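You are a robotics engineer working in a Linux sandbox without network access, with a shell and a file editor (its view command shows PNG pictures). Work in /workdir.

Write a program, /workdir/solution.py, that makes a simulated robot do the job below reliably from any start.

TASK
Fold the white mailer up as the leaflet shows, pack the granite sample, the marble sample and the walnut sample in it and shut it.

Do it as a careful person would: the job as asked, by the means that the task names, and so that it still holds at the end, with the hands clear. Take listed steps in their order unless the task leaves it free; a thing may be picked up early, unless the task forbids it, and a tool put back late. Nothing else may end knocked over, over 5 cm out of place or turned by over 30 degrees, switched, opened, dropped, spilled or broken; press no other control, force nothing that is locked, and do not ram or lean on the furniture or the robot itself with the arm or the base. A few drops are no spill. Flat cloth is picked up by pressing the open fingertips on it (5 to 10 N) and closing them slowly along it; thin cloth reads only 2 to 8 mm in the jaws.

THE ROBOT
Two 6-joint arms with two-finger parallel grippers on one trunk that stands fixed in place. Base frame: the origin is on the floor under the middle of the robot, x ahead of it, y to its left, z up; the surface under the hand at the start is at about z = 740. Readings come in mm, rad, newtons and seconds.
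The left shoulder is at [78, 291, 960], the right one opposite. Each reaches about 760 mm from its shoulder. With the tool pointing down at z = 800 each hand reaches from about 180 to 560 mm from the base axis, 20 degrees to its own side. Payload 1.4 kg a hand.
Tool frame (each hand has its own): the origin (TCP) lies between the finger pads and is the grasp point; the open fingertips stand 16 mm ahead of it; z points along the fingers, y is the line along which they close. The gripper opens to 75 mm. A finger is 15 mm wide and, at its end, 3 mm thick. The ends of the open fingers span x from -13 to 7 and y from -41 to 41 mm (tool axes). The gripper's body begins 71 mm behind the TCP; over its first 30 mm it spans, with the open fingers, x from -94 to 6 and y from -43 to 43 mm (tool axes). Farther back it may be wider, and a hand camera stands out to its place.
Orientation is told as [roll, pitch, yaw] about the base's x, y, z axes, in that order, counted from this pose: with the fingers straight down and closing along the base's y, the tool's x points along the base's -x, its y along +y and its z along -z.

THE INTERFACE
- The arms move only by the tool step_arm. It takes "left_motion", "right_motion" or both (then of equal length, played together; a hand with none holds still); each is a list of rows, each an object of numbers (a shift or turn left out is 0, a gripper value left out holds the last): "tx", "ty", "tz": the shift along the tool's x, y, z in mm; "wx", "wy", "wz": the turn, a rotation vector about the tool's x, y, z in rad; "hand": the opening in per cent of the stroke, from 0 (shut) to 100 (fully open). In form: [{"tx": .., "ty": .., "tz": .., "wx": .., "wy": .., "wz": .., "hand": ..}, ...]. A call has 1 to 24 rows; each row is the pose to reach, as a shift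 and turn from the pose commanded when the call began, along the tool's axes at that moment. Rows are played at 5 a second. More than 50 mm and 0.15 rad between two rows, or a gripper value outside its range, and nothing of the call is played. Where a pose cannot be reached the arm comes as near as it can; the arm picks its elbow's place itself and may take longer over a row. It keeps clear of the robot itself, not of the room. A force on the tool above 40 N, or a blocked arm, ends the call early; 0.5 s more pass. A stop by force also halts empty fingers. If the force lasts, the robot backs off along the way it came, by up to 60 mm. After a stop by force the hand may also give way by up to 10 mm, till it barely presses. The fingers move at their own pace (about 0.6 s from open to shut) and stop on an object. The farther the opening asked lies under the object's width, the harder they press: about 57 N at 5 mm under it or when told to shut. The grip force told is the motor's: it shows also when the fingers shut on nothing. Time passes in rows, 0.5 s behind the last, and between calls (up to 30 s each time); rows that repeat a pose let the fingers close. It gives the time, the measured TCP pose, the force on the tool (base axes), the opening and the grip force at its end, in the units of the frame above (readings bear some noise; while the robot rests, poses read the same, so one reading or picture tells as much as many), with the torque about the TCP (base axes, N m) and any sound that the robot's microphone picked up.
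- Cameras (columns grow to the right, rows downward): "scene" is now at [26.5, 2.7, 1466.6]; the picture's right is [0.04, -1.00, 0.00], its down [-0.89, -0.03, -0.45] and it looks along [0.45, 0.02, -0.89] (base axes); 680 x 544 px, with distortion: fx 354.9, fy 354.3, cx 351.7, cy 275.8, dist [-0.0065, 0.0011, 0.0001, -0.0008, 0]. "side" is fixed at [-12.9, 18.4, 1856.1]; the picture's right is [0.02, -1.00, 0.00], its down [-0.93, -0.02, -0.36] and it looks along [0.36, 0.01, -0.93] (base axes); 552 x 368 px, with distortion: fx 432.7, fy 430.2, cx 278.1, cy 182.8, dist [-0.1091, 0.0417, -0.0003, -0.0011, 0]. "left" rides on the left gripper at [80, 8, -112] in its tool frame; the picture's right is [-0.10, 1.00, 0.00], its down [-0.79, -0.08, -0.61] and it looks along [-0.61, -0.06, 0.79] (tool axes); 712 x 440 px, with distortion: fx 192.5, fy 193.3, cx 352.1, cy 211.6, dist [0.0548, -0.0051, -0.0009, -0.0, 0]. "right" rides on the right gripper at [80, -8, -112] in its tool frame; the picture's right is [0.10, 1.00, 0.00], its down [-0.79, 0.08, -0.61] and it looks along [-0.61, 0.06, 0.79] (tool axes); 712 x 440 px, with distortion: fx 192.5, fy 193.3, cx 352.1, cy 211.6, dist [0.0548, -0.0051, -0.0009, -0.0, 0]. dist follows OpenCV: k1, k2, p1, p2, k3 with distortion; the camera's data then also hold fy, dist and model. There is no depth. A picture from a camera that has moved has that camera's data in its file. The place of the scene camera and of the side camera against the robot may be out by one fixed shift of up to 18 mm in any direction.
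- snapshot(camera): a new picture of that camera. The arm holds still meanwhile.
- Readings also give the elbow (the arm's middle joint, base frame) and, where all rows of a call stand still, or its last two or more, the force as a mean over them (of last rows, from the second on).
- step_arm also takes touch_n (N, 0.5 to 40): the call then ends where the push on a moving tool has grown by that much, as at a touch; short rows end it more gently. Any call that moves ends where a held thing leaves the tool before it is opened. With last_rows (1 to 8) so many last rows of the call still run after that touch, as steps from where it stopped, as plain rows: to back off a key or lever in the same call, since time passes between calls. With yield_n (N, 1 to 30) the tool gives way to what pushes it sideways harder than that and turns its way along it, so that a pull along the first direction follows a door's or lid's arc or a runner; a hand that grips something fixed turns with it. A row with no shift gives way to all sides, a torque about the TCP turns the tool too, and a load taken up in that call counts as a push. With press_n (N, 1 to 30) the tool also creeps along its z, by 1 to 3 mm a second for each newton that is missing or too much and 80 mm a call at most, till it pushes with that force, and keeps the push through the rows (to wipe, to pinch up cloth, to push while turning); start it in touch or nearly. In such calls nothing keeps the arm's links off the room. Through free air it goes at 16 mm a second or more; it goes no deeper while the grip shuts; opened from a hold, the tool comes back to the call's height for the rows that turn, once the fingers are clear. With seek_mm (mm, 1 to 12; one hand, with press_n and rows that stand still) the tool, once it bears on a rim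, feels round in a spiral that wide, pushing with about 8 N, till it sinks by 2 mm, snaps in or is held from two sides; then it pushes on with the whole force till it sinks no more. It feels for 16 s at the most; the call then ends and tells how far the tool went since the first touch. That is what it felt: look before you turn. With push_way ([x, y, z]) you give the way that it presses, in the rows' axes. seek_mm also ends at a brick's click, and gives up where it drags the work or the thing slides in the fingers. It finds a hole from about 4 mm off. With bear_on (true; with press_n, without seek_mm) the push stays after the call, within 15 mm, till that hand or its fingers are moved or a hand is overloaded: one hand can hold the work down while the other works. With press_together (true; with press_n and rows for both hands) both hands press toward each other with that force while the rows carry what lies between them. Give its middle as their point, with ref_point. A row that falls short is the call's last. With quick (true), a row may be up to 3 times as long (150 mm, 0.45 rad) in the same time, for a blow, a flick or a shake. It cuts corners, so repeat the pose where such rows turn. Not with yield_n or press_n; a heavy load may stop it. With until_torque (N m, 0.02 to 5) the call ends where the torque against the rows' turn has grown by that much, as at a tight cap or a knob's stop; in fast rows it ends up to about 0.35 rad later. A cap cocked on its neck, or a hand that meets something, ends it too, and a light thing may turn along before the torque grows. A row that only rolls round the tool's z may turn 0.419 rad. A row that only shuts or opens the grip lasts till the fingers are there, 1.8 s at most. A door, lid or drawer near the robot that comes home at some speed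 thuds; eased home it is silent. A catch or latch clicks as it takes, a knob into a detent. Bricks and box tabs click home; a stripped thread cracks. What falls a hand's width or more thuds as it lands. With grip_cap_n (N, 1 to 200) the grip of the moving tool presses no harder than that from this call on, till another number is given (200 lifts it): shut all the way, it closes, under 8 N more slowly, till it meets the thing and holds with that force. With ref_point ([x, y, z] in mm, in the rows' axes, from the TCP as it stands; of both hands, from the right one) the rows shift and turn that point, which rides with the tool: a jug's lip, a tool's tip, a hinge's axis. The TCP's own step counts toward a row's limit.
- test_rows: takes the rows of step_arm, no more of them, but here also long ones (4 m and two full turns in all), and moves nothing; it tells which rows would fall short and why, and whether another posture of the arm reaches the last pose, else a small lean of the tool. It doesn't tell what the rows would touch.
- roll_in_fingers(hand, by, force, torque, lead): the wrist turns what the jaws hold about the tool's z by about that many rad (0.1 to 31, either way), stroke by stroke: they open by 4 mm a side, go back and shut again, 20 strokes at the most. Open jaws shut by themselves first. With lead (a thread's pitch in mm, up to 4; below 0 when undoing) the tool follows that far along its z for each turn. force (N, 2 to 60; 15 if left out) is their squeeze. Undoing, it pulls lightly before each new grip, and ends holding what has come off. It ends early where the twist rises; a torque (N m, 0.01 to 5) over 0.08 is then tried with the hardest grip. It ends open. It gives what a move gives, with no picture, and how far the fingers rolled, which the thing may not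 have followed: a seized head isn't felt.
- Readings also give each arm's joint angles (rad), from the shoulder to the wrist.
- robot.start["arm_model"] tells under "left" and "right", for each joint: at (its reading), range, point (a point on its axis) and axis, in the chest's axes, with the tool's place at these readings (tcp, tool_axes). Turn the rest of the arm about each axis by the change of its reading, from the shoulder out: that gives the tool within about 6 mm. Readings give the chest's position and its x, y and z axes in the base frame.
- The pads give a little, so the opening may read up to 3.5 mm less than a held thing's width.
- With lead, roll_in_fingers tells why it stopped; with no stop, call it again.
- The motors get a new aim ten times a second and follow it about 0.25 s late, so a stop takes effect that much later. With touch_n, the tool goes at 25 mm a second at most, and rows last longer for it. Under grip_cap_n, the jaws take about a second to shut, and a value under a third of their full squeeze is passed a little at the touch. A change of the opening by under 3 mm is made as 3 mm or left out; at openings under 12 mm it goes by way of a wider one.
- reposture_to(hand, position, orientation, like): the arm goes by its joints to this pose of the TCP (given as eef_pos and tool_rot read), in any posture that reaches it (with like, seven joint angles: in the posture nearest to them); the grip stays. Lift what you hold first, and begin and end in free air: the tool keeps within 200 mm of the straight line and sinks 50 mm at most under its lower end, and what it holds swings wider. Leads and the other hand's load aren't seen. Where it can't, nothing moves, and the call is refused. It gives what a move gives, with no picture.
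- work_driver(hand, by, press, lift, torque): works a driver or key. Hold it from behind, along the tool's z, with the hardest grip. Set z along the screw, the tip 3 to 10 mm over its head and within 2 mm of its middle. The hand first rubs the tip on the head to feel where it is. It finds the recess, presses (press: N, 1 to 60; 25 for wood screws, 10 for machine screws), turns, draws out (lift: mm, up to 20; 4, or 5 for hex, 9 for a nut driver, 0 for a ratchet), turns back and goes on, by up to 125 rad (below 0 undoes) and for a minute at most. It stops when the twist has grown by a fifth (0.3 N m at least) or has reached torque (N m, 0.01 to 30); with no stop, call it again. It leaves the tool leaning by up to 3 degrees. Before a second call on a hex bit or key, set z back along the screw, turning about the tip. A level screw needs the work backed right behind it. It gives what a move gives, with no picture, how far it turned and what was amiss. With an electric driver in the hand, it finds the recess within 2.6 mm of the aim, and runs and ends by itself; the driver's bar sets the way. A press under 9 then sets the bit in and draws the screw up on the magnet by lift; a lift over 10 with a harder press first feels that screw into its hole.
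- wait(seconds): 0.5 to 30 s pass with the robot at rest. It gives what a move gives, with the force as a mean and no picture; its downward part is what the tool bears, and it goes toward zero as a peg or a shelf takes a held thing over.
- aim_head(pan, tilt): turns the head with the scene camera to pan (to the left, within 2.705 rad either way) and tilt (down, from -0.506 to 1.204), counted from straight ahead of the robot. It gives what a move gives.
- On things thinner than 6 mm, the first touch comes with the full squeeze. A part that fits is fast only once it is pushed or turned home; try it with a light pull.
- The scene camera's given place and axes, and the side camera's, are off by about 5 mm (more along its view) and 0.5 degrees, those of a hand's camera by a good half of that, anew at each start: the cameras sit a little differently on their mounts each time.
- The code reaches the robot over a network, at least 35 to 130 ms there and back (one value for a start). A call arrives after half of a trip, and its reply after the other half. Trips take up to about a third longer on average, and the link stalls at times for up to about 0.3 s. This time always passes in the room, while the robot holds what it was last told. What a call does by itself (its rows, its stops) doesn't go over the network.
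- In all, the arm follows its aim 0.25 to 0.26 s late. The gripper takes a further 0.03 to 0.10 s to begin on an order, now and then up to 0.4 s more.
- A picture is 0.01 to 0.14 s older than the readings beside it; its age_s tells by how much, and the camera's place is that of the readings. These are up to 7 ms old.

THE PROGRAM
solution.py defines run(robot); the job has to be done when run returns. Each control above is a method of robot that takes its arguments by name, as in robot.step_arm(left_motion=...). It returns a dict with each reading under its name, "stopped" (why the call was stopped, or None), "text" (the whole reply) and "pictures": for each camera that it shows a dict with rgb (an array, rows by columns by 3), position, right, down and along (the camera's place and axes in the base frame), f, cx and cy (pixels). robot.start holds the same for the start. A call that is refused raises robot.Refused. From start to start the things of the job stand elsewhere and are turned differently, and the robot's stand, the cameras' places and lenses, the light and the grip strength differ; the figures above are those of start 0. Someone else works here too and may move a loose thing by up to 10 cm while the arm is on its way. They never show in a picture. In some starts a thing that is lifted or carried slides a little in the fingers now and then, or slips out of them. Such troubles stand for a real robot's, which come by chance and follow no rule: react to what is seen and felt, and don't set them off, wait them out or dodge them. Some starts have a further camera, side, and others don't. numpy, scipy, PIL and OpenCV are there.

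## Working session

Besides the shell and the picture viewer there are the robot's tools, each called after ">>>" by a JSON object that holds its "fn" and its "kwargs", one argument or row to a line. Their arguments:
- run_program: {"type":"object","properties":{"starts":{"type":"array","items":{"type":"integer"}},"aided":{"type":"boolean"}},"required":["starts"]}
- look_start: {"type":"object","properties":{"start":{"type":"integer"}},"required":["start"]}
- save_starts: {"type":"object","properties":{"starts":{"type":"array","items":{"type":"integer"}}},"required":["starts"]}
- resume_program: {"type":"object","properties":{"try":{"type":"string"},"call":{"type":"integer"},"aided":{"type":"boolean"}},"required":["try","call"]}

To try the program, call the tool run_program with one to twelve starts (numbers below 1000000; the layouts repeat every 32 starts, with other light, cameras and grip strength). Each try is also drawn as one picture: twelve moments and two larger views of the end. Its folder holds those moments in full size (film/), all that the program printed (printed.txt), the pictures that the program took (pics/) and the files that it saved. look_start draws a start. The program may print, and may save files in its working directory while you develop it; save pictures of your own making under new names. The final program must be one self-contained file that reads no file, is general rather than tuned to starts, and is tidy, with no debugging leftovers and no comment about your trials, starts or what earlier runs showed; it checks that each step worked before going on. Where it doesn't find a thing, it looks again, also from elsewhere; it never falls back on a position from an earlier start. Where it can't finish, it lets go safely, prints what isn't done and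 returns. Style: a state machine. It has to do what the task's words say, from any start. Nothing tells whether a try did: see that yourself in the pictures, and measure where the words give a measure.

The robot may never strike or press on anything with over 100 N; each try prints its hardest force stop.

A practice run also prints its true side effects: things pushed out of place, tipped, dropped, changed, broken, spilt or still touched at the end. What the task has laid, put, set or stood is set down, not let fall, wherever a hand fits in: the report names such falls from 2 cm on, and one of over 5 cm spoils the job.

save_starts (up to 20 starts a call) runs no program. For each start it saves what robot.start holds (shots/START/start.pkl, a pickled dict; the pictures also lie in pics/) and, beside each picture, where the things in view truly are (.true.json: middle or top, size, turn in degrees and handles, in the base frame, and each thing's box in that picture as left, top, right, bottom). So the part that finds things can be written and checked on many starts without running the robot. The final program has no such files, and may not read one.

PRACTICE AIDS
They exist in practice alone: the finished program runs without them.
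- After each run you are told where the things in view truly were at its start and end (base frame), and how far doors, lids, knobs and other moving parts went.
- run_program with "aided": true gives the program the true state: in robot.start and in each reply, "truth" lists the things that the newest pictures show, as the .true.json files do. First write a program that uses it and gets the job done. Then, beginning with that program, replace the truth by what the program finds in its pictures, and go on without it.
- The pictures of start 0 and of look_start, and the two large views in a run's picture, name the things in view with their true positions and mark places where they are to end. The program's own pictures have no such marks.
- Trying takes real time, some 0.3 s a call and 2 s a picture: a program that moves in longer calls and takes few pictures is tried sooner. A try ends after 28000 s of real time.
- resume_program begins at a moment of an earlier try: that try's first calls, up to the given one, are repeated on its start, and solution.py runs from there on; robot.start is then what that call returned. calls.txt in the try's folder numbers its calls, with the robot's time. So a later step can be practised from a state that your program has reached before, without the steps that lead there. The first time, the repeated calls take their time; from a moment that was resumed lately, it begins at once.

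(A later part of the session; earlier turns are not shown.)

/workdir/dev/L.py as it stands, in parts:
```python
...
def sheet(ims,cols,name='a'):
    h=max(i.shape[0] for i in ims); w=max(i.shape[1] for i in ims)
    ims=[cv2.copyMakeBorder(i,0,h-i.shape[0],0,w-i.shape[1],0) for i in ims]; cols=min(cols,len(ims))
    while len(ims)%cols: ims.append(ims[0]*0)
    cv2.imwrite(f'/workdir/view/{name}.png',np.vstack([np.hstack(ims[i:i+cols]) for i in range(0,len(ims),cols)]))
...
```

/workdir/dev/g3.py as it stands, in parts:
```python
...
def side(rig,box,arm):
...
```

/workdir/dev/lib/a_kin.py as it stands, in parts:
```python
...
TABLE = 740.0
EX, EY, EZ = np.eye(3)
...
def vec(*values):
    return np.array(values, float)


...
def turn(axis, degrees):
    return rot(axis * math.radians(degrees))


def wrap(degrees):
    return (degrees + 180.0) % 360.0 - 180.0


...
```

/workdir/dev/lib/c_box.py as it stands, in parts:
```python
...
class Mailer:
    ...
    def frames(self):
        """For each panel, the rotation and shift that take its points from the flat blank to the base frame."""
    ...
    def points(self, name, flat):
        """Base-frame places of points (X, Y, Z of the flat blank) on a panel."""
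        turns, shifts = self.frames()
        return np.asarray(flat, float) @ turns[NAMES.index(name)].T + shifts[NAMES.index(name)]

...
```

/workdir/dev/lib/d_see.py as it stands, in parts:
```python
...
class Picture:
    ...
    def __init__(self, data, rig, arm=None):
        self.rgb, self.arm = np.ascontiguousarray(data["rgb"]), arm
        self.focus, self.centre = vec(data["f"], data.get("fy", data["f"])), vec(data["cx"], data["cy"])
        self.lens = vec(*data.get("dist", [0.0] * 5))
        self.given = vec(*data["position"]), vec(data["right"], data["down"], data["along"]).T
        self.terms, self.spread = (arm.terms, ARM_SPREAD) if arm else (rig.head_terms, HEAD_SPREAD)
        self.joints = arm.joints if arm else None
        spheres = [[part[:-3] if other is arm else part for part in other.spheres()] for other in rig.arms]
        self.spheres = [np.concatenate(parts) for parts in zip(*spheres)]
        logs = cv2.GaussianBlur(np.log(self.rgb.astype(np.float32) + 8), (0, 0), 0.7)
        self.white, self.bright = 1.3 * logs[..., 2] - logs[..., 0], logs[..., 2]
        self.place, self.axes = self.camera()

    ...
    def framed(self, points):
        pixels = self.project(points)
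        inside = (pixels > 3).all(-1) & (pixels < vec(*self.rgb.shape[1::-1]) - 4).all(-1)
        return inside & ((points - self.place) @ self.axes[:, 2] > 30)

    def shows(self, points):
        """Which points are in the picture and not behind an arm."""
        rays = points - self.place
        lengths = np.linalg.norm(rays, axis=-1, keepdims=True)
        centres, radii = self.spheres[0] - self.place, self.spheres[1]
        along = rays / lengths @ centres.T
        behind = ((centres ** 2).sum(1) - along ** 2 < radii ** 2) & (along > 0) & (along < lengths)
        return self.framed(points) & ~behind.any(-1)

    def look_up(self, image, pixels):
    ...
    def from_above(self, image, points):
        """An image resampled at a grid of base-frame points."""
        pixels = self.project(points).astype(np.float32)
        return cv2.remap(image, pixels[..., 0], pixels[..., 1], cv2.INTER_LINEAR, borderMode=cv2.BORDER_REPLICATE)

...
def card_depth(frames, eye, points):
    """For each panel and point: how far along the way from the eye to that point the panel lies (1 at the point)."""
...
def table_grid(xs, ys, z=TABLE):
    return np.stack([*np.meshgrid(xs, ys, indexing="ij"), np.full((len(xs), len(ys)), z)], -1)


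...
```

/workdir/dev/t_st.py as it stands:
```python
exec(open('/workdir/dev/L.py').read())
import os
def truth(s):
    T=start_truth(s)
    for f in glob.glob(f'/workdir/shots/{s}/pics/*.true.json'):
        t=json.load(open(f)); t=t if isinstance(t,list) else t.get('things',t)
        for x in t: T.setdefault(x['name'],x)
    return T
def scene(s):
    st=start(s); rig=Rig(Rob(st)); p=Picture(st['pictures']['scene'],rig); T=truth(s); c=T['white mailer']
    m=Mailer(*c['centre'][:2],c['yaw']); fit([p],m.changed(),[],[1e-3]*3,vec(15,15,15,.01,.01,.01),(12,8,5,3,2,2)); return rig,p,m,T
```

View /workdir/view/a.png

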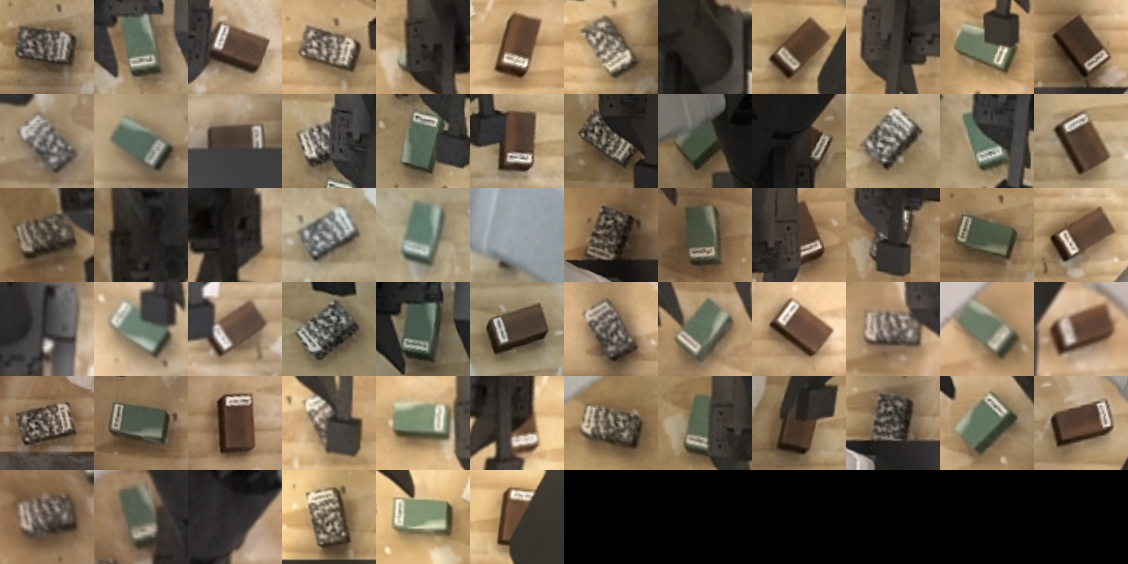

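```bash
cd /workdir; python3 - <<'E'
s=open('dev/lib/d_see.py').read()
s=s.replace("""        logs = cv2.GaussianBlur(np.log(self.rgb.astype(np.float32) + 8), (0, 0), 0.7)
        self.white, self.bright = 1.3 * logs[..., 2] - logs[..., 0], logs[..., 2]
""","""        self.logs = cv2.GaussianBlur(np.log(self.rgb.astype(np.float32) + 8), (0, 0), 0.7)
        self.white, self.bright = 1.3 * self.logs[..., 2] - self.logs[..., 0], self.logs[..., 2]
""")
s=s.replace('''"""Which points are in the picture and not behind an arm."""''','''"""Which points are in the picture and not behind an arm or the robot's platform."""''')
s=s.replace("        return self.framed(points) & ~behind.any(-1)\n","        return self.framed(points) & ~behind.any(-1) & (np.maximum(points[..., 0], self.place[0]) > 200)\n")
open('dev/lib/d_see.py','w').write(s)
E
cat > dev/lib/e_bench.py <<'E'


# ---------------------------------------------------------------- the bench and the samples

SAMPLES = "granite", "marble", "walnut"
SAMPLE_CORNERS = vec(*[(x, y, z) for x in (-40, 40) for y in (-22, 22) for z in (0, 18)])
CELL = 5.0
MAP_X, MAP_Y = np.arange(50, 1000, CELL), np.arange(-750, 750, CELL)


def ramp(values, low, high):
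    return np.clip((values - low) / (high - low), 0, 1).astype(np.float32)


def covered(picture, mailer, grid, margin):
    """Which points of a grid the mailer hides in a picture, with a margin of so many cells."""
    depth = card_depth(mailer.frames(), picture.place, grid.reshape(-1, 3)).min(0).reshape(grid.shape[:2])
    return cv2.dilate(np.isfinite(depth).astype(np.uint8), np.ones((2 * margin + 1,) * 2)) > 0


def tints(picture, mailer, grid):
    """How much darker, bluer and greener than the bench's wood a picture is at the points of a grid."""
    middle = table_grid(np.arange(320, 620, 12.0), np.arange(-480, 480, 12.0))
    bare = picture.shows(middle) & ~covered(picture, mailer, middle, 1)
    wood = np.median(picture.from_above(picture.logs, middle)[bare if bare.sum() > 20 else ...].reshape(-1, 3), axis=0)
    red, green, blue = np.moveaxis(picture.from_above(picture.logs, grid) - wood, -1, 0)
    return -green, blue - red, green - red


class Bench:
    """The bench's front edge, and how far each place on it is from the leaflet and from its other edges."""

    def __init__(self, picture, mailer):
        grid = table_grid(MAP_X, MAP_Y)
        dark, blue, _ = tints(picture, mailer, grid)
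        seen = picture.shows(grid) & ~covered(picture, mailer, grid, 3)
        wood = (blue < 0.16) & (dark < 0.55)
        middle = seen & (np.abs(grid[..., 1]) < 450)
        share = (middle & wood & (dark < 0.4)).sum(1) / np.maximum(middle.sum(1), 1)
        self.front = MAP_X[np.argmax(np.cumsum((0.5 - share) * (MAP_X < 420)))] + CELL / 2
        other = (seen & ~wood & (grid[..., 0] > self.front + 10)).astype(np.uint8)
        other = cv2.morphologyEx(cv2.medianBlur(other, 3), cv2.MORPH_OPEN, np.ones((13, 13)))
        self.distances = cv2.distanceTransform(1 - other, cv2.DIST_L2, 5) * CELL

    def room(self, points):
        cells = np.clip((points[..., :2] - [MAP_X[0], MAP_Y[0]]) / CELL + 0.5, 0, vec(*self.distances.shape) - 1)
        return self.distances[cells[..., 0].astype(int), cells[..., 1].astype(int)]


# A sample's middle, on the surface that it lies on, and the way (degrees) of its long side.
Sample = namedtuple("Sample", "p yaw")


def sample_looks(picture, mailer, grid, kind):
    """How much each point of a grid looks like that sample, how much like any thing, and whether it is seen."""
    dark, blue, green = tints(picture, mailer, grid)
    if kind == "marble":
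        own = ramp(green, 0.14, 0.24)
    elif kind == "walnut":
        own = ramp(dark, 0.3, 0.6) * ramp(blue, 0.2, 0.1) * ramp(green, 0.03, -0.04)
    else:
        grain = cv2.GaussianBlur(np.abs(picture.bright - cv2.medianBlur(picture.bright, 5)), (0, 0), 1.5)
        own = ramp(picture.from_above(grain, grid), 0.008, 0.03) * ramp(blue, 0.08, 0.18) * ramp(green, 0.22, 0.16)
    thing = np.maximum(ramp(dark, 0.2, 0.7), ramp(blue, 0.06, 0.24)) * ~covered(picture, mailer, grid, 1)
    return own, thing, picture.shows(grid).astype(np.float32)


def sample_shape(picture, sample, cell, size):
    """The sample as a picture shows it, in a square grid at half its height."""
    corners = SAMPLE_CORNERS @ turn(EZ, sample.yaw).T + sample.p
    rays = corners - picture.place
    flat = picture.place + rays * ((sample.p[2] + 9 - picture.place[2]) / rays[:, 2:]) - sample.p
    shape = np.zeros((size, size), np.uint8)
    outline = cv2.convexHull(((flat[:, 1::-1] / cell + size // 2) * 16).astype(np.int32))
    return cv2.fillConvexPoly(shape, outline, 1, shift=4).astype(np.float32)


def locate_sample(pictures, mailer, kind, near, reach=30):
    """The sample of that kind within reach of a place, and how sure that is (0 to 1)."""
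    cell, half = 2.0, 32
    offsets = np.arange(-half - reach // 2, half + reach // 2 + 1) * cell
    grid = table_grid(near[0] + offsets, near[1] + offsets, near[2] + 9)
    looks = [sample_looks(picture, mailer, grid, kind) for picture in pictures]
    best = -np.inf, None, 0.0
    for yaw in range(0, 180, 4):
        score = own_sum = seen_sum = 0
        for picture, (own, thing, seen) in zip(pictures, looks):
            shape = sample_shape(picture, Sample(near, yaw), cell, 2 * half + 1)
            rim = cv2.dilate(shape, np.ones((9, 9))) - shape
            score += cv2.matchTemplate((own / 2 + thing - 0.45) * seen, shape - rim, cv2.TM_CCORR)
            own_sum += cv2.matchTemplate(own * seen, shape - rim, cv2.TM_CCORR) / shape.sum()
            seen_sum += cv2.matchTemplate(seen, shape, cv2.TM_CCORR) / shape.sum()
        i, j = np.unravel_index(score.argmax(), score.shape)
        if score[i, j] > best[0]:
            found = Sample(vec(*grid[i + half, j + half, :2], near[2]), yaw)
            best = score[i, j], found, own_sum[i, j] / max(seen_sum[i, j], 0.8)
    return best[1:]


def search_sample(pictures, mailer, bench, kind):
    """The sample of that kind, wherever on the bench the pictures show it, or None."""
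    grid = table_grid(MAP_X, MAP_Y, TABLE + 9)
    total, count = 0, 0
    for picture in pictures:
        own, _, seen = sample_looks(picture, mailer, grid, kind)
        seen *= np.linalg.norm(grid - picture.place, axis=-1) < 2.2 * (picture.place[2] - TABLE)
        total, count = total + own * seen, count + seen
    own = total / np.maximum(count, 1)
    score = cv2.GaussianBlur(own, (0, 0), 3) - cv2.GaussianBlur(own, (0, 0), 9)
    score *= (grid[..., 0] > bench.front - 20) & (grid[..., 0] < bench.front + 600) & (bench.room(grid) > 0)
    tried = []
    for _ in range(3):
        i, j = np.unravel_index(score.argmax(), score.shape)
        tried.append(locate_sample(pictures, mailer, kind, vec(MAP_X[i], MAP_Y[j], TABLE)))
        score *= np.linalg.norm(grid - grid[i, j], axis=-1) > 50
    sample, sure = max(tried, key=lambda pair: pair[1])
    return sample if sure > 0.3 else None
E
cat > /tmp/t.py <<'E'
exec(open('/workdir/dev/t_st.py').read())
ims=[]
for s in range(22):
    rig,p,m,T=scene(s); t0=time.time(); b=Bench(p,m); out=f'{s} front {b.front}'
    g=table_grid(MAP_X,MAP_Y); im=p.from_above(p.rgb,g)[:,:,::-1].copy(); im[b.distances==0,2]=255; im[int((b.front-MAP_X[0])/5+.5),::2]=(255,0,0)
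    for k in SAMPLES:
        t=T[k+' sample']; f=search_sample([p],m,b,k); own,sure=locate_sample([p],m,k,vec(*t['centre'][:2],740)); vis=p.shows(SAMPLE_CORNERS@turn(EZ,t['yaw']+90).T+own.p*0+[*t['centre'][:2],740]).mean()
        out+=f" | {k[0]} v{vis:.1f} s{sure:.2f} "+(f"{(f.p[:2]-t['centre'][:2]).round()} {wrap(2*(f.yaw-t['yaw']-90))/2:.0f}" if f else 'none')
    print(out,f'{time.time()-t0:.1f}'); ims.append(im[::-1,::-1])
sheet(ims,5)
E
python3 /tmp/t.py
```

```text
0 front 202.5 | g v1.0 s0.71 [0. 0.] -2 | m v0.6 s0.54 [-2. -3.] 2 | w v0.5 s0.74 [-5.  0.] -2 2.7
1 front 297.5 | g v0.8 s0.70 [-5. -3.] -1 | m v0.2 s0.01 none | w v1.0 s0.75 [0. 0.] 0 2.1
2 front 202.5 | g v0.9 s0.76 [-2.  1.] 3 | m v0.0 s0.00 none | w v0.0 s0.00 none 2.3
3 front 202.5 | g v0.4 s0.08 none | m v0.8 s0.59 [-2.  0.] -3 | w v1.0 s0.64 [0. 1.] -1 2.1
4 front 202.5 | g v1.0 s0.84 [-4. -1.] 2 | m v1.0 s0.53 [-5. -4.] 0 | w v0.5 s0.36 [-1.  0.] -1 2.3
5 front 202.5 | g v0.5 s0.57 [0. 5.] 14 | m v0.8 s0.60 [-3.  0.] -1 | w v0.8 s0.74 [-1.  1.] -5 2.1
6 front 252.5 | g v0.5 s0.79 [1. 4.] -11 | m v0.0 s0.00 none | w v0.1 s0.00 [-347.  695.] 29 2.2
7 front 202.5 | g v0.5 s0.37 [2. 2.] 2 | m v0.5 s0.31 [6. 5.] 2 | w v1.0 s0.75 [-5.  0.] -1 2.5
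8 front 297.5 | g v0.8 s0.74 [ 0. -1.] 5 | m v0.0 s0.00 none | w v0.2 s0.01 none 2.2
9 front 297.5 | g v1.0 s0.80 [3. 0.] 0 | m v1.0 s0.52 [1. 2.] -6 | w v0.0 s0.00 [-442.  -32.] -83 2.3
10 front 202.5 | g v0.5 s0.61 [ 4. -5.] -8 | m v1.0 s0.52 [-3.  2.] 5 | w v0.5 s0.17 none 2.2
11 front 202.5 | g v0.1 s0.21 [  31. -243.] 55 | m v1.0 s0.55 [-3.  2.] -1 | w v0.9 s0.61 [0. 2.] -1 2.7
12 front 247.5 | g v0.0 s0.06 [-405. -189.] -67 | m v0.8 s0.45 [-2.  2.] -7 | w v0.8 s0.74 [-102.  618.] -32 2.5
13 front 202.5 | g v0.6 s0.77 [-3.  0.] -1 | m v0.2 s0.51 [-17.   3.] -3 | w v1.0 s0.77 [-3.  0.] 0 2.2
14 front 202.5 | g v1.0 s0.77 [-6.  1.] -6 | m v0.8 s0.51 [-5. -3.] 8 | w v0.9 s0.73 [-2.  1.] 0 2.1
15 front 247.5 | g v1.0 s0.67 [-1. -3.] 0 | m v0.0 s0.00 none | w v0.1 s0.00 [-400.  771.] -17 2.1
16 front 247.5 | g v1.0 s0.73 [-2.  1.] 1 | m v1.0 s0.59 [0. 3.] 0 | w v0.8 s0.75 [-5.  2.] 1 2.4
17 front 252.5 | g v0.2 s0.20 [114.  64.] 23 | m v0.5 s0.21 none | w v0.1 s0.19 [-255.  707.] 84 2.3
18 front 247.5 | g v0.0 s0.00 [-245. -352.] 19 | m v0.6 s0.41 [-7. 12.] -27 | w v0.2 s0.06 [-219.  701.] -70 2.2
19 front 202.5 | g v0.5 s0.64 [ 8. -1.] -2 | m v1.0 s0.60 [0. 1.] 1 | w v0.0 s0.00 none 2.1
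20 front 297.5 | g v0.4 s0.26 [-238. -886.] 1 | m v0.1 s0.04 none | w v0.0 s0.00 none 2.2
21 front 202.5 | g v1.0 s0.69 [-3. -2.] 0 | m v0.6 s0.54 [ 0. -7.] -7 | w v0.0 s0.00 none 2.0
```

View /workdir/view/a.png

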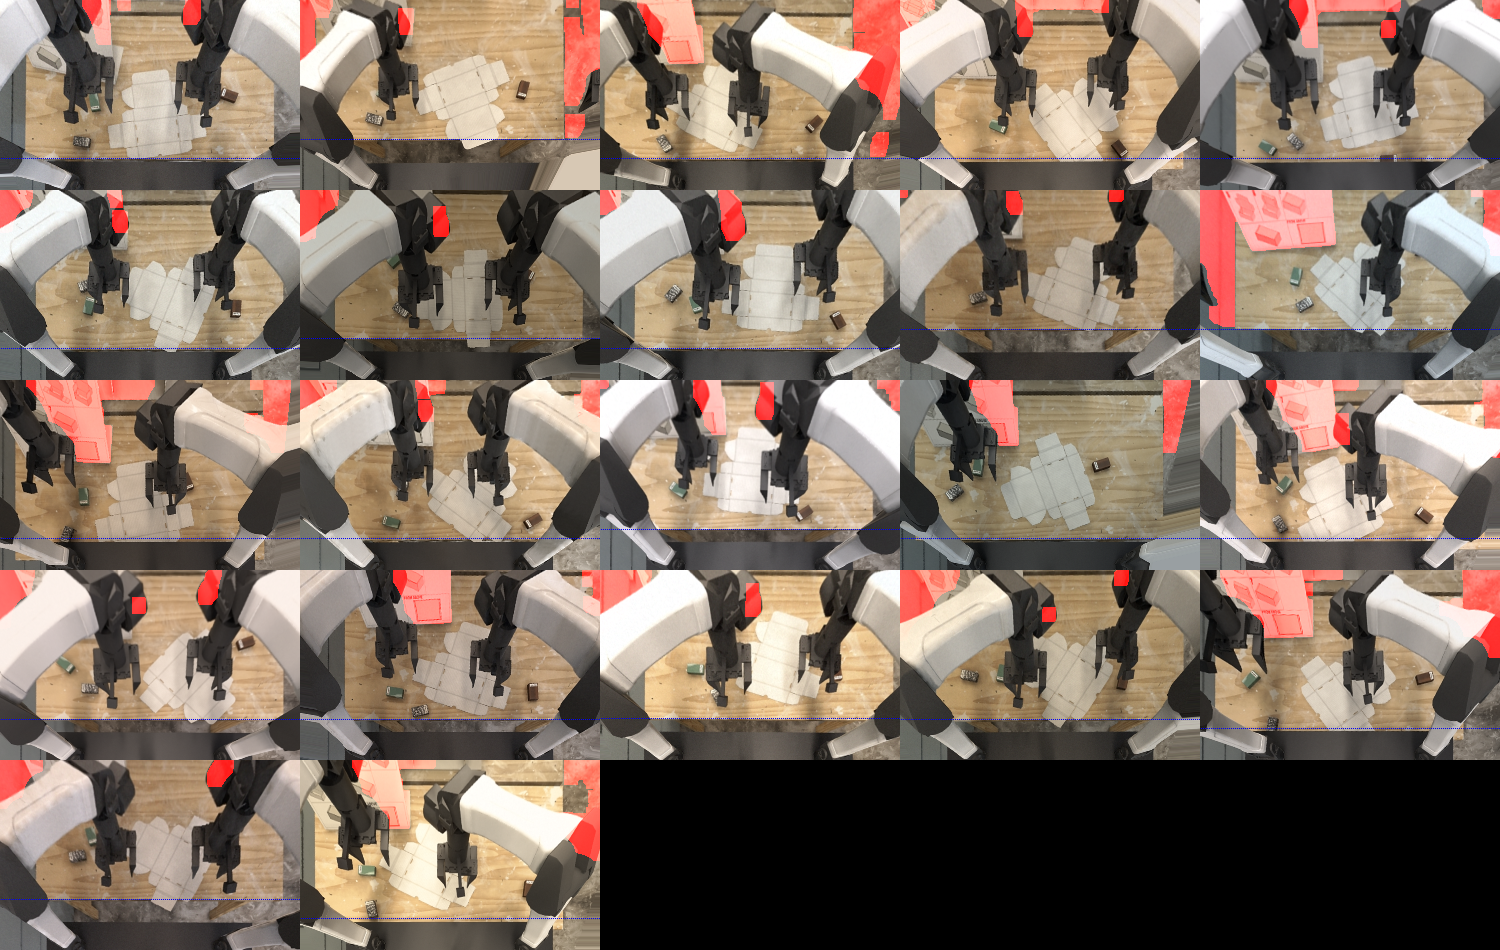

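```bash
cd /workdir
grep -h "pinch\|90 \|raised\|\] \[" runs/041_start0/printed.txt runs/047_start0/printed.txt runs/050_start0/printed.txt runs/051_start0/printed.txt | cut -c1-190; grep -h "flatten\|engage\|^pin" runs/041_start0/printed.txt; tail -22 runs/051_start0/printed.txt | cut -c1-170
```

```text
pin [-9.8 14.5 -0.6] [ 0.2  1.6 27.6]
[14] [58.  23.2 22.9] [  32.6 -101.1   25.5] F[  0.6 -12.6  -2.8] | 382.0 -1.0 741.0 -90.0  | front=20
[17] raised [  32.8 -125.1   67.2] F[-0.7  0.7 -1.6] | 383.0 -2.0 741.0 -90.0  | front=7
pin [26.7 15.  -1.6] [-0.   0.7 24.8]
pin [ 48.1 180.1  -1.2] [-0.4  0.9 22.8]
[54] [53.4 35.1 30.7] [127.  205.3  33.3] F[10.1 -6.8  1.5] | 383.0 -2.0 742.0 -89.0  | rw=19
[57] raised [148.3 195.4  75.1] F[-1.9  9.5 -1.3] | 383.0 -2.0 742.0 -89.0  | rw=12
[71] pinch 6.8 [118.6 199.6  14.7] F[0.2 0.6 0.5] | 383.0 -2.0 742.0 -89.0  | rw=33
pin [ 14.6 -15.1   0.8] [ 2.2 -2.1 26.6]
[79] 90 2.8 [127.3  60.8 131.4] F[ 4.8  6.6 -2.2] | 376.0 -10.0 741.0 -86.0  | rw=26 front=94 back=82 lfe=-39 lid=6
pin [169.6 -26.2   0.1] [ 0.9  0.2 27.3]
pin [ 34.5 -12.4   0.8] [ 0.5 -2.1 25.3]
   [11] ['the left forearm leant on something, up to 5 N']
   [13] ['the left forearm leant on something, up to 4 N']
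[14] up [200.4 119.8 150.1] F[-4.2 -9.1  0. ] | 383.0 -22.0 741.0 -90.0  | front=92 lfe=93 back=90 lbe=85 rw=37 rfe=94 rbe=89
[18] box [383.3 -21.7] -90.0 rw=37 lfe=93 rfe=94 rbe=89 front=92 back=90 lbe=85 tuck=-5
pin [ 59.1 -19.9   0.4] [ 0.5 -1.9 25.5]
[30] [105.   41.3  69.3] [173.4  -8.8  72. ] F[ 1.7 -1.9  0. ] | 383.0 -22.0 741.0 -90.0  | rfe=94 rbe=89 front=92 lt=17 lfe=93 lbe=85 back=90
[33] raised [233.6 -10.5  98.8] F[ 0.2  0.5 -1.3] | 383.0 -22.0 741.0 -90.0  | rfe=94 rbe=89 front=92 back=90 lt=17 rw=37
[37] 90 [111.8 -11.8 103.1] F[ 4.5 -4.5  0.3] | 383.0 -22.0 741.0 -90.0  | li=8 rfe=94 lt=37 rbe=89 front=92 lo=90 lfe=93 lbe=90 back=88
[39] f85 [ 94.7 -12.9  72.6] F[ 3.9 -1.   3.1] | 383.0 -22.0 741.0 -90.0  | lt=68 li=21 rfe=94 lfe=93 lo=90 rbe=89 front=92 lbe=90 back=88
[41] f115 [ 98.9 -12.3  47.3] F[-0.1 -0.1  3. ] | 383.0 -22.0 741.0 -90.0  | lt=74 li=47 lfe=93 lo=89 rfe=94 lbe=90 rbe=89 front=91 back=88
[43] f155 [ 95.9 -10.6  25. ] F[ 1.6 -2.5  3.4] | 383.0 -22.0 741.0 -90.0  | lfe=91 li=54 lo=90 lt=99 rfe=94 lbe=90 rbe=89 front=91 back=88
[45] pinch [101.5  -9.5  23.9] F[-1.1 -2.2 13.7] | 383.0 -22.0 741.0 -90.0  | lfe=91 li=80 lo=90 lt=85 rfe=94 lbe=90 rbe=89 front=91 back=88
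[47] pinch2 [101.7  -9.5  23.8] F[ 2.9 -5.  14.8] | 383.0 -22.0 741.0 -90.0  | lfe=91 li=82 lo=90 lt=83 rfe=94 lbe=90 rbe=89 front=91 back=88
[49] press [104.4 -13.4  20.7] F[ 1.6 -2.  25.9] | 383.0 -22.0 741.0 -90.0  | lfe=91 li=88 lo=90 lt=80 rfe=94 lbe=90 rbe=89 front=91 back=88
[51] open [103.2  -9.7  21.1] F[ 0.  -1.8  3.4] | 383.0 -22.0 741.0 -90.0  | lfe=90 li=86 lo=89 lt=80 rfe=94 lbe=90 rbe=89 front=91 back=88
pin [ 19.3 -14.3  -4.2] [ 0.  -1.4 26.2]
[10] front [126.1  10.6  89.1] F[ 2.4 -2.6  1.6] | 381.0 -24.0 741.0 -90.0  | front=91 rw=37 back=88 rbe=89 rfe=94 li=88 lfe=90 lo=90 lt=91 lbe=90
[12] back [132.9  77.9  89.5] F[ 1.2 -4.9  0.5] | 381.0 -24.0 741.0 -90.0  | rw=-32 front=91 back=88 rbe=89 li=88 lfe=90 lo=90 lt=91 lbe=90 rfe=94
[15] free [184.7  -1.2 112.1] F[-1.1  2.  -1.8] | 381.0 -24.0 741.0 -90.0  | front=91 back=88 li=88 lfe=90 lo=90 lt=91 lbe=90 rw=-4 rfe=94 rbe=89
pin [ 59.8 -19.7  -0.4] [ 0.4 -0.2 26.3]
[32] [111.2  36.2  65.7] [184.3 -22.6  68.3] F[ 2.2 -0.9  2.4] | 381.0 -24.0 741.0 -90.0  | li=88 lfe=90 lo=90 ri=15 lt=91 lbe=90 front=91 rt=55 rfe=94 back=88
[35] raised [235.4 -15.7  97.6] F[ 0.4 -4.  -1.8] | 381.0 -24.0 741.0 -90.0  | li=88 lfe=90 lo=90 lt=91 lbe=90 front=91 ri=4 back=88 rt=28 rw=-4
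[39] 90 [119.9 -24.4  91.7] F[ 4.1 -3.6  1.8] | 381.0 -24.0 741.0 -90.0  | ri=13 li=88 lfe=90 lo=90 rt=72 lt=91 rfe=94 front=91 ro=67 rbe=89 rw=-4
[41] f85 [103.8 -26.   63.5] F[ 1.6 -0.3  7.8] | 381.0 -24.0 741.0 -90.0  | ri=38 rt=74 li=88 rfe=94 lfe=90 lo=90 ro=74 lt=91 front=91 rbe=89 back=88
[43] f115 [104.5 -25.6  37.2] F[-2.2  3.2  1.5] | 381.0 -24.0 741.0 -90.0  | rfe=90 ri=84 rt=51 ro=85 li=88 lfe=90 lo=90 lt=91 rbe=89 front=91 back=90 rw=-4
[45] f155 [104.4 -27.9  13.4] F[-3.5  2.4 -0.5] | 381.0 -24.0 741.0 -90.0  | rfe=90 ri=85 ro=89 li=88 lfe=90 rt=79 lo=90 lt=91 rbe=90 front=91 back=90 rw=-4
[50] low [ 97.4 -24.3   6.4] F[ 1.6 -2.5  2.3] | 381.0 -24.0 741.0 -90.0  | rfe=90 ri=80 ro=88 li=88 lfe=90 lo=90 rt=78 rbe=90 lt=91 front=91 back=90 rw=-4
[52] pinch 8.8 [109.  -22.9   7.5] F[ 1.6 -1.8 -0.4] | 381.0 -24.0 742.0 -90.0  | rfe=90 ro=90 ri=108 li=88 lfe=90 lo=90 rt=72 rbe=90 lt=91 front=91 back=90 rw=-4
[54] open [106.6 -16.9  83.8] F[-0.7 -0.2 -2.5] | 381.0 -24.0 741.0 -90.0  | rt=75 li=88 lfe=90 lo=90 lt=91 ri=104 rfe=90 ro=90 front=91 rbe=90 rw=-4
   [59] ['heard: click, click']
[60] free [107.3 -15.8  95.3] F[-0.1  0.2 -1.6] | 381.0 -24.0 741.0 -90.0  | li=88 lfe=90 rt=90 lo=90 lt=91 front=91 ri=90 rfe=90 ro=90 rw=-4 rbe=90
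[64] box [381.3 -24.3] -90.0 front=91 rw=-4 back=90 rbe=90 rfe=90 li=88 lfe=90 lo=90 lt=91 lbe=90 ro=90 rt=90 ri=90
pin [ 18.5 -14.8  -4.4] [ 0.3 -0.9 26.1]
[73] pinch 2.2 [ 73.2  65.8 186.9] F[ 1.  -1.9 -0.3] | 381.0 -24.0 741.0 -90.0  | front=91 rw=-4 back=90 li=88 tuck=-5 lfe=90 lo=90 lt=91 lid=-2 ri=90 rfe=90
[75] 60 [ 72.5  72.4 184.8] F[7.3 0.1 7.2] | 382.0 -24.0 741.0 -90.0  | front=91 rw=-4 back=86 li=88 tuck=45 lfe=90 lo=90 lt=91 ri=90 rfe=90
[77] peak [ 73.3  95.1 176.3] F[ 4.  -4.   9.5] | 382.0 -24.0 741.0 -90.0  | front=91 rw=-4 back=85 li=88 tuck=100 lfe=90 lo=90 lt=91 lid=-11 ri=90 rfe=90
   [79] ['the left forearm leant on something, up to 20 N']
[80] forward [ 90.   32.2 182.1] F[-6.6 14.9  1.4] | 375.0 -36.0 741.0 -98.0  | front=91 rw=-4 back=90 li=88 tuck=77 lfe=90 lo=90 lt=91 ri=90 rfe=90
   [81] ['the left forearm leant on something, up to 15 N']
   [82] ['right hand out of reach, approached as far as the arm can: row 13 (row 13: joint 6 at its end (1 is at the shoulder); short by 8.0 mm and 0.0 rad)', 'the left forearm leant on some
pin [ 18.9 -20.3  -3. ] [-0.7  0.1 26.5]
[14] pinch 2.0 [ 67.9  68.9 205.6] F[-0.1 -1.3  0.1] | 381.0 -24.0 741.0 -90.0  | front=90 back=90 rw=-4 lid=-3
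[16] 60 [ 67.9  78.  196.7] F[ 3.4 -3.2  4.2] | 381.0 -24.0 741.0 -90.0  | front=90 tuck=55 back=86 rw=-4 lid=-8
[18] peak [ 68.   99.2 173.7] F[ 5.  -5.4  5. ] | 382.0 -24.0 741.0 -90.0  | front=90 rw=-4 tuck=108 back=85 lid=-20
[22] free [167.6  35.9 185.5] F[-2.7 -2.8  0.9] | 382.0 -24.0 741.0 -90.0  | front=90 back=90 rw=-4
[26] behind [133.3  77.2 102.7] F[ 2.5  7.  -2.4] | 382.0 -24.0 741.0 -90.0  | front=90 back=90
[28] 45 [124.4  35.8 104.3] F[ 4.   5.6 -3.4] | 382.0 -24.0 741.0 -90.0  | rw=54 front=90 back=91
[30] 120 [ 79.4  30.8 105.4] F[ 2.2  3.  -2.1] | 382.0 -24.0 741.0 -90.0  | rw=118 front=90 back=90
[32] peak [ 64.2  55.8 106.6] F[ 0.9  0.6 -1. ] | 382.0 -24.0 741.0 -90.0  | rw=156 front=90 lid=-10 back=88
[35] free [159.3  26.4 103.6] F[-2.1 -4.4  2.5] | 382.0 -24.0 741.0 -90.0  | front=90 rw=92 back=89
pin [ 19.1 -22.   -3.9] [-1.  -1.4 26.1]
[46] behind [133.2  76.8 104. ] F[-0.2  5.1 -2. ] | 381.0 -24.0 741.0 -90.0  | lw=2 front=90 back=90
[48] 45 [125.4  36.7 104.9] F[ 2.8  7.7 -1.8] | 382.0 -24.0 741.0 -90.0  | lw=50 front=90 back=91
[50] 120 [ 79.   31.5 106.8] F[ 2.   1.8 -3.3] | 382.0 -24.0 741.0 -90.0  | lw=119 front=90 back=90
[60] box [381.7 -24.3] -90.0 rt=90 lt=91 rw=92 lw=92 rfe=90 ro=90 lo=90 ri=90 li=88 rbe=90 lbe=90 front=89 tuck=108 back=89 lid=-11
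pin [107.5 -16.8  62.1] [ 3.3 -0.5 24.7]
[80] 90 [ -4.6 -67.7  47.6] F[ 0.3 -1.2  8.4] | 377.0 -26.0 741.0 -93.0  | front=89 tuck=88 lw=92 lid=91 rw=92
pin [-9.8 14.5 -0.6] [ 0.2  1.6 27.6]
engage z=0.0 [60.3  0.   0. ] F[  0.8 -12.9  12.5]  [57.3  1.4  1.4] F[-5.7 -9.3  0.1]
pin [26.7 15.  -1.6] [-0.   0.7 24.8]
engage z=1.4 [65.2  0.8  0.9] F[ -0.4 -11.3  23.9]  [64.5  1.8  2. ] F[-0.1 -8.5 19. ]
flatten 151 7 [ 50.6 144.7  29.3]
flatten 156.14150703580884 12.608916766336922 [ 50.4 149.8  25.3]
flatten 158.43836834810094 15.114583652473744 [ 50.4 155.9  20.6]
pin [ 48.1 180.1  -1.2] [-0.4  0.9 22.8]
engage z=-0.2 [55.6 -1.3 -1.3] F[10.3  3.2 15.3]  [49.9  1.7  1.5] F[ 8.4 -4.6  3.5]
pin [ 14.6 -15.1   0.8] [ 2.2 -2.1 26.6]
pin [169.6 -26.2   0.1] [ 0.9  0.2 27.3]
flatten 151 7 [ 59.5 149.2  35.5]
flatten 153.63909759025051 9.879015553000567 [ 59.9 152.7  32.7]
flatten 154.37613034320194 10.683051283493011 [ 59.9 154.5  31.1]
[28] 45 [124.4  35.8 104.3] F[ 4.   5.6 -3.4] | 382.0 -24.0 741.0 -90.0  | rw=54 front=90 back=91
[30] 120 [ 79.4  30.8 105.4] F[ 2.2  3.  -2.1] | 382.0 -24.0 741.0 -90.0  | rw=118 front=90 back=90
[32] peak [ 64.2  55.8 106.6] F[ 0.9  0.6 -1. ] | 382.0 -24.0 741.0 -90.0  | rw=156 front=90 lid=-10 back=88
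[35] free [159.3  26.4 103.6] F[-2.1 -4.4  2.5] | 382.0 -24.0 741.0 -90.0  | front=90 rw=92 back=89
pin [ 19.1 -22.   -3.9] [-1.  -1.4 26.1]
[46] behind [133.2  76.8 104. ] F[-0.2  5.1 -2. ] | 381.0 -24.0 741.0 -90.0  | lw=2 front=90 back=90
[48] 45 [125.4  36.7 104.9] F[ 2.8  7.7 -1.8] | 382.0 -24.0 741.0 -90.0  | lw=50 front=90 back=91
[50] 120 [ 79.   31.5 106.8] F[ 2.   1.8 -3.3] | 382.0 -24.0 741.0 -90.0  | lw=119 front=90 back=90
[52] peak [ 64.   55.7 108.6] F[ 3.2 -1.6 -0.9] | 382.0 -24.0 741.0 -90.0  | lw=156 front=89 lid=-11 back=88
[55] free [160.4  25.4 104.7] F[-2.1 -4.7  1.2] | 382.0 -24.0 741.0 -90.0  | front=89 lw=92 back=89
[60] box [381.7 -24.3] -90.0 rt=90 lt=91 rw=92 lw=92 rfe=90 ro=90 lo=90 ri=90 li=88 rbe=90 lbe=90 front=89 tuck=108 back=89 lid=-11
pin [107.5 -16.8  62.1] [ 3.3 -0.5 24.7]
[66] behind [ 40.4 105.4 161.6] F[ 1.2 -3.  -0.1] | 382.0 -24.0 741.0 -90.0  | tuck=62 lid=-8 rw=92 lw=92 front=89 back=89
[68] 65 [ 41.3 -27.7 114.8] F[0.5 3.3 1.2] | 377.0 -26.0 741.0 -93.0  | lw=92 rw=92 lid=61 tuck=61
[71] rest [ 39.6  43.4 171.2] F[-1.  -6.7 -0.3] | 377.0 -26.0 741.0 -93.0  | lw=92 lid=34 tuck=61 rw=92 front=89 back=91
[74] grip [ -5.3 -27.8 132.5] F[-1.9  1.   3.3] | 377.0 -26.0 741.0 -93.0  | tuck=96 lw=92 lid=45 rw=92 front=89 back=90
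[76] 54 [ -6.2 -31.  113.1] F[-2.1 -2.5  3.8] | 377.0 -26.0 741.0 -93.0  | lw=92 tuck=112 lid=59 front=89 rw=92 back=88
[78] 73 [ -6.9 -39.6  87.4] F[ 0.5 -2.7  2.9] | 377.0 -26.0 741.0 -93.0  | tuck=116 lw=92 lid=73 front=89 rw=92
[80] 90 [ -4.6 -67.7  47.6] F[ 0.3 -1.2  8.4] | 377.0 -26.0 741.0 -93.0  | front=89 tuck=88 lw=92 lid=91 rw=92
[82] press [ -2.2 -68.4  45.7] F[ 0.3 -0.9 12.1] | 377.0 -26.0 741.0 -93.0  | front=89 tuck=88 lw=92 lid=91 rw=92
[85] free [ -9.9 -41.2 115.6] F[ 0.5 -0.5 -4. ] | 377.0 -26.0 741.0 -93.0  | lw=92 lid=91 front=89 tuck=88 rw=92 back=91
[87] later [-10. -41. 116.] F[-0.9  0.  -1.3] | 377.0 -26.0 741.0 -93.0  | lw=92 lid=91 front=89 tuck=88 rw=92 back=91
```

```bash
cd /workdir; df -h . | tail -1; du -sh runs; ls runs/051_start0 runs/051_start0/pics | head -30; head -12 runs/051_start0/calls.txt | cut -c1-200; tail -3 runs/051_start0/calls.txt | cut -c1-200; cat runs/051_start0/pics/$(ls runs/051_start0/pics | grep json | tail -1) | cut -c1-600
```

```text
/dev/vda        252G  2.1G   80G   3% /
563M	runs
runs/051_start0:
calls.txt
film
film.png
log.pkl
pics
printed.txt
solution.py

runs/051_start0/pics:
376_scene.json
376_scene.png
381_scene.json
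381_scene.png
382_scene.json
382_scene.png
390_scene.json
390_scene.png
392_scene.json
392_scene.png
394_scene.json
394_scene.png
398_scene.json
398_scene.png
402_scene.json
402_scene.png
404_scene.json
404_scene.png
406_scene.json
406_scene.png
1 2.8 s step_arm
2 2.9 s snapshot
3 5.5 s step_arm
4 6.6 s step_arm
5 7.4 s step_arm
6 8.8 s step_arm
7 11.6 s step_arm
8 13.5 s step_arm
9 16.3 s step_arm
10 16.4 s snapshot
11 21.0 s step_arm
12 22.6 s step_arm
409 756.8 s snapshot
410 762.4 s wait
411 762.5 s snapshot
{"position": [26.1, 2.7, 1466.6], "right": [0.0383, -0.9993, 0.0], "down": [-0.8922, -0.0342, -0.4504], "along": [0.4501, 0.0173, -0.8928], "f": 354.9, "cx": 351.7, "cy": 275.8, "fy": 354.3, "dist": [-0.0065, 0.0011, 0.0001, -0.0008, 0], "model": "radial", "age_s": 0.028}
```

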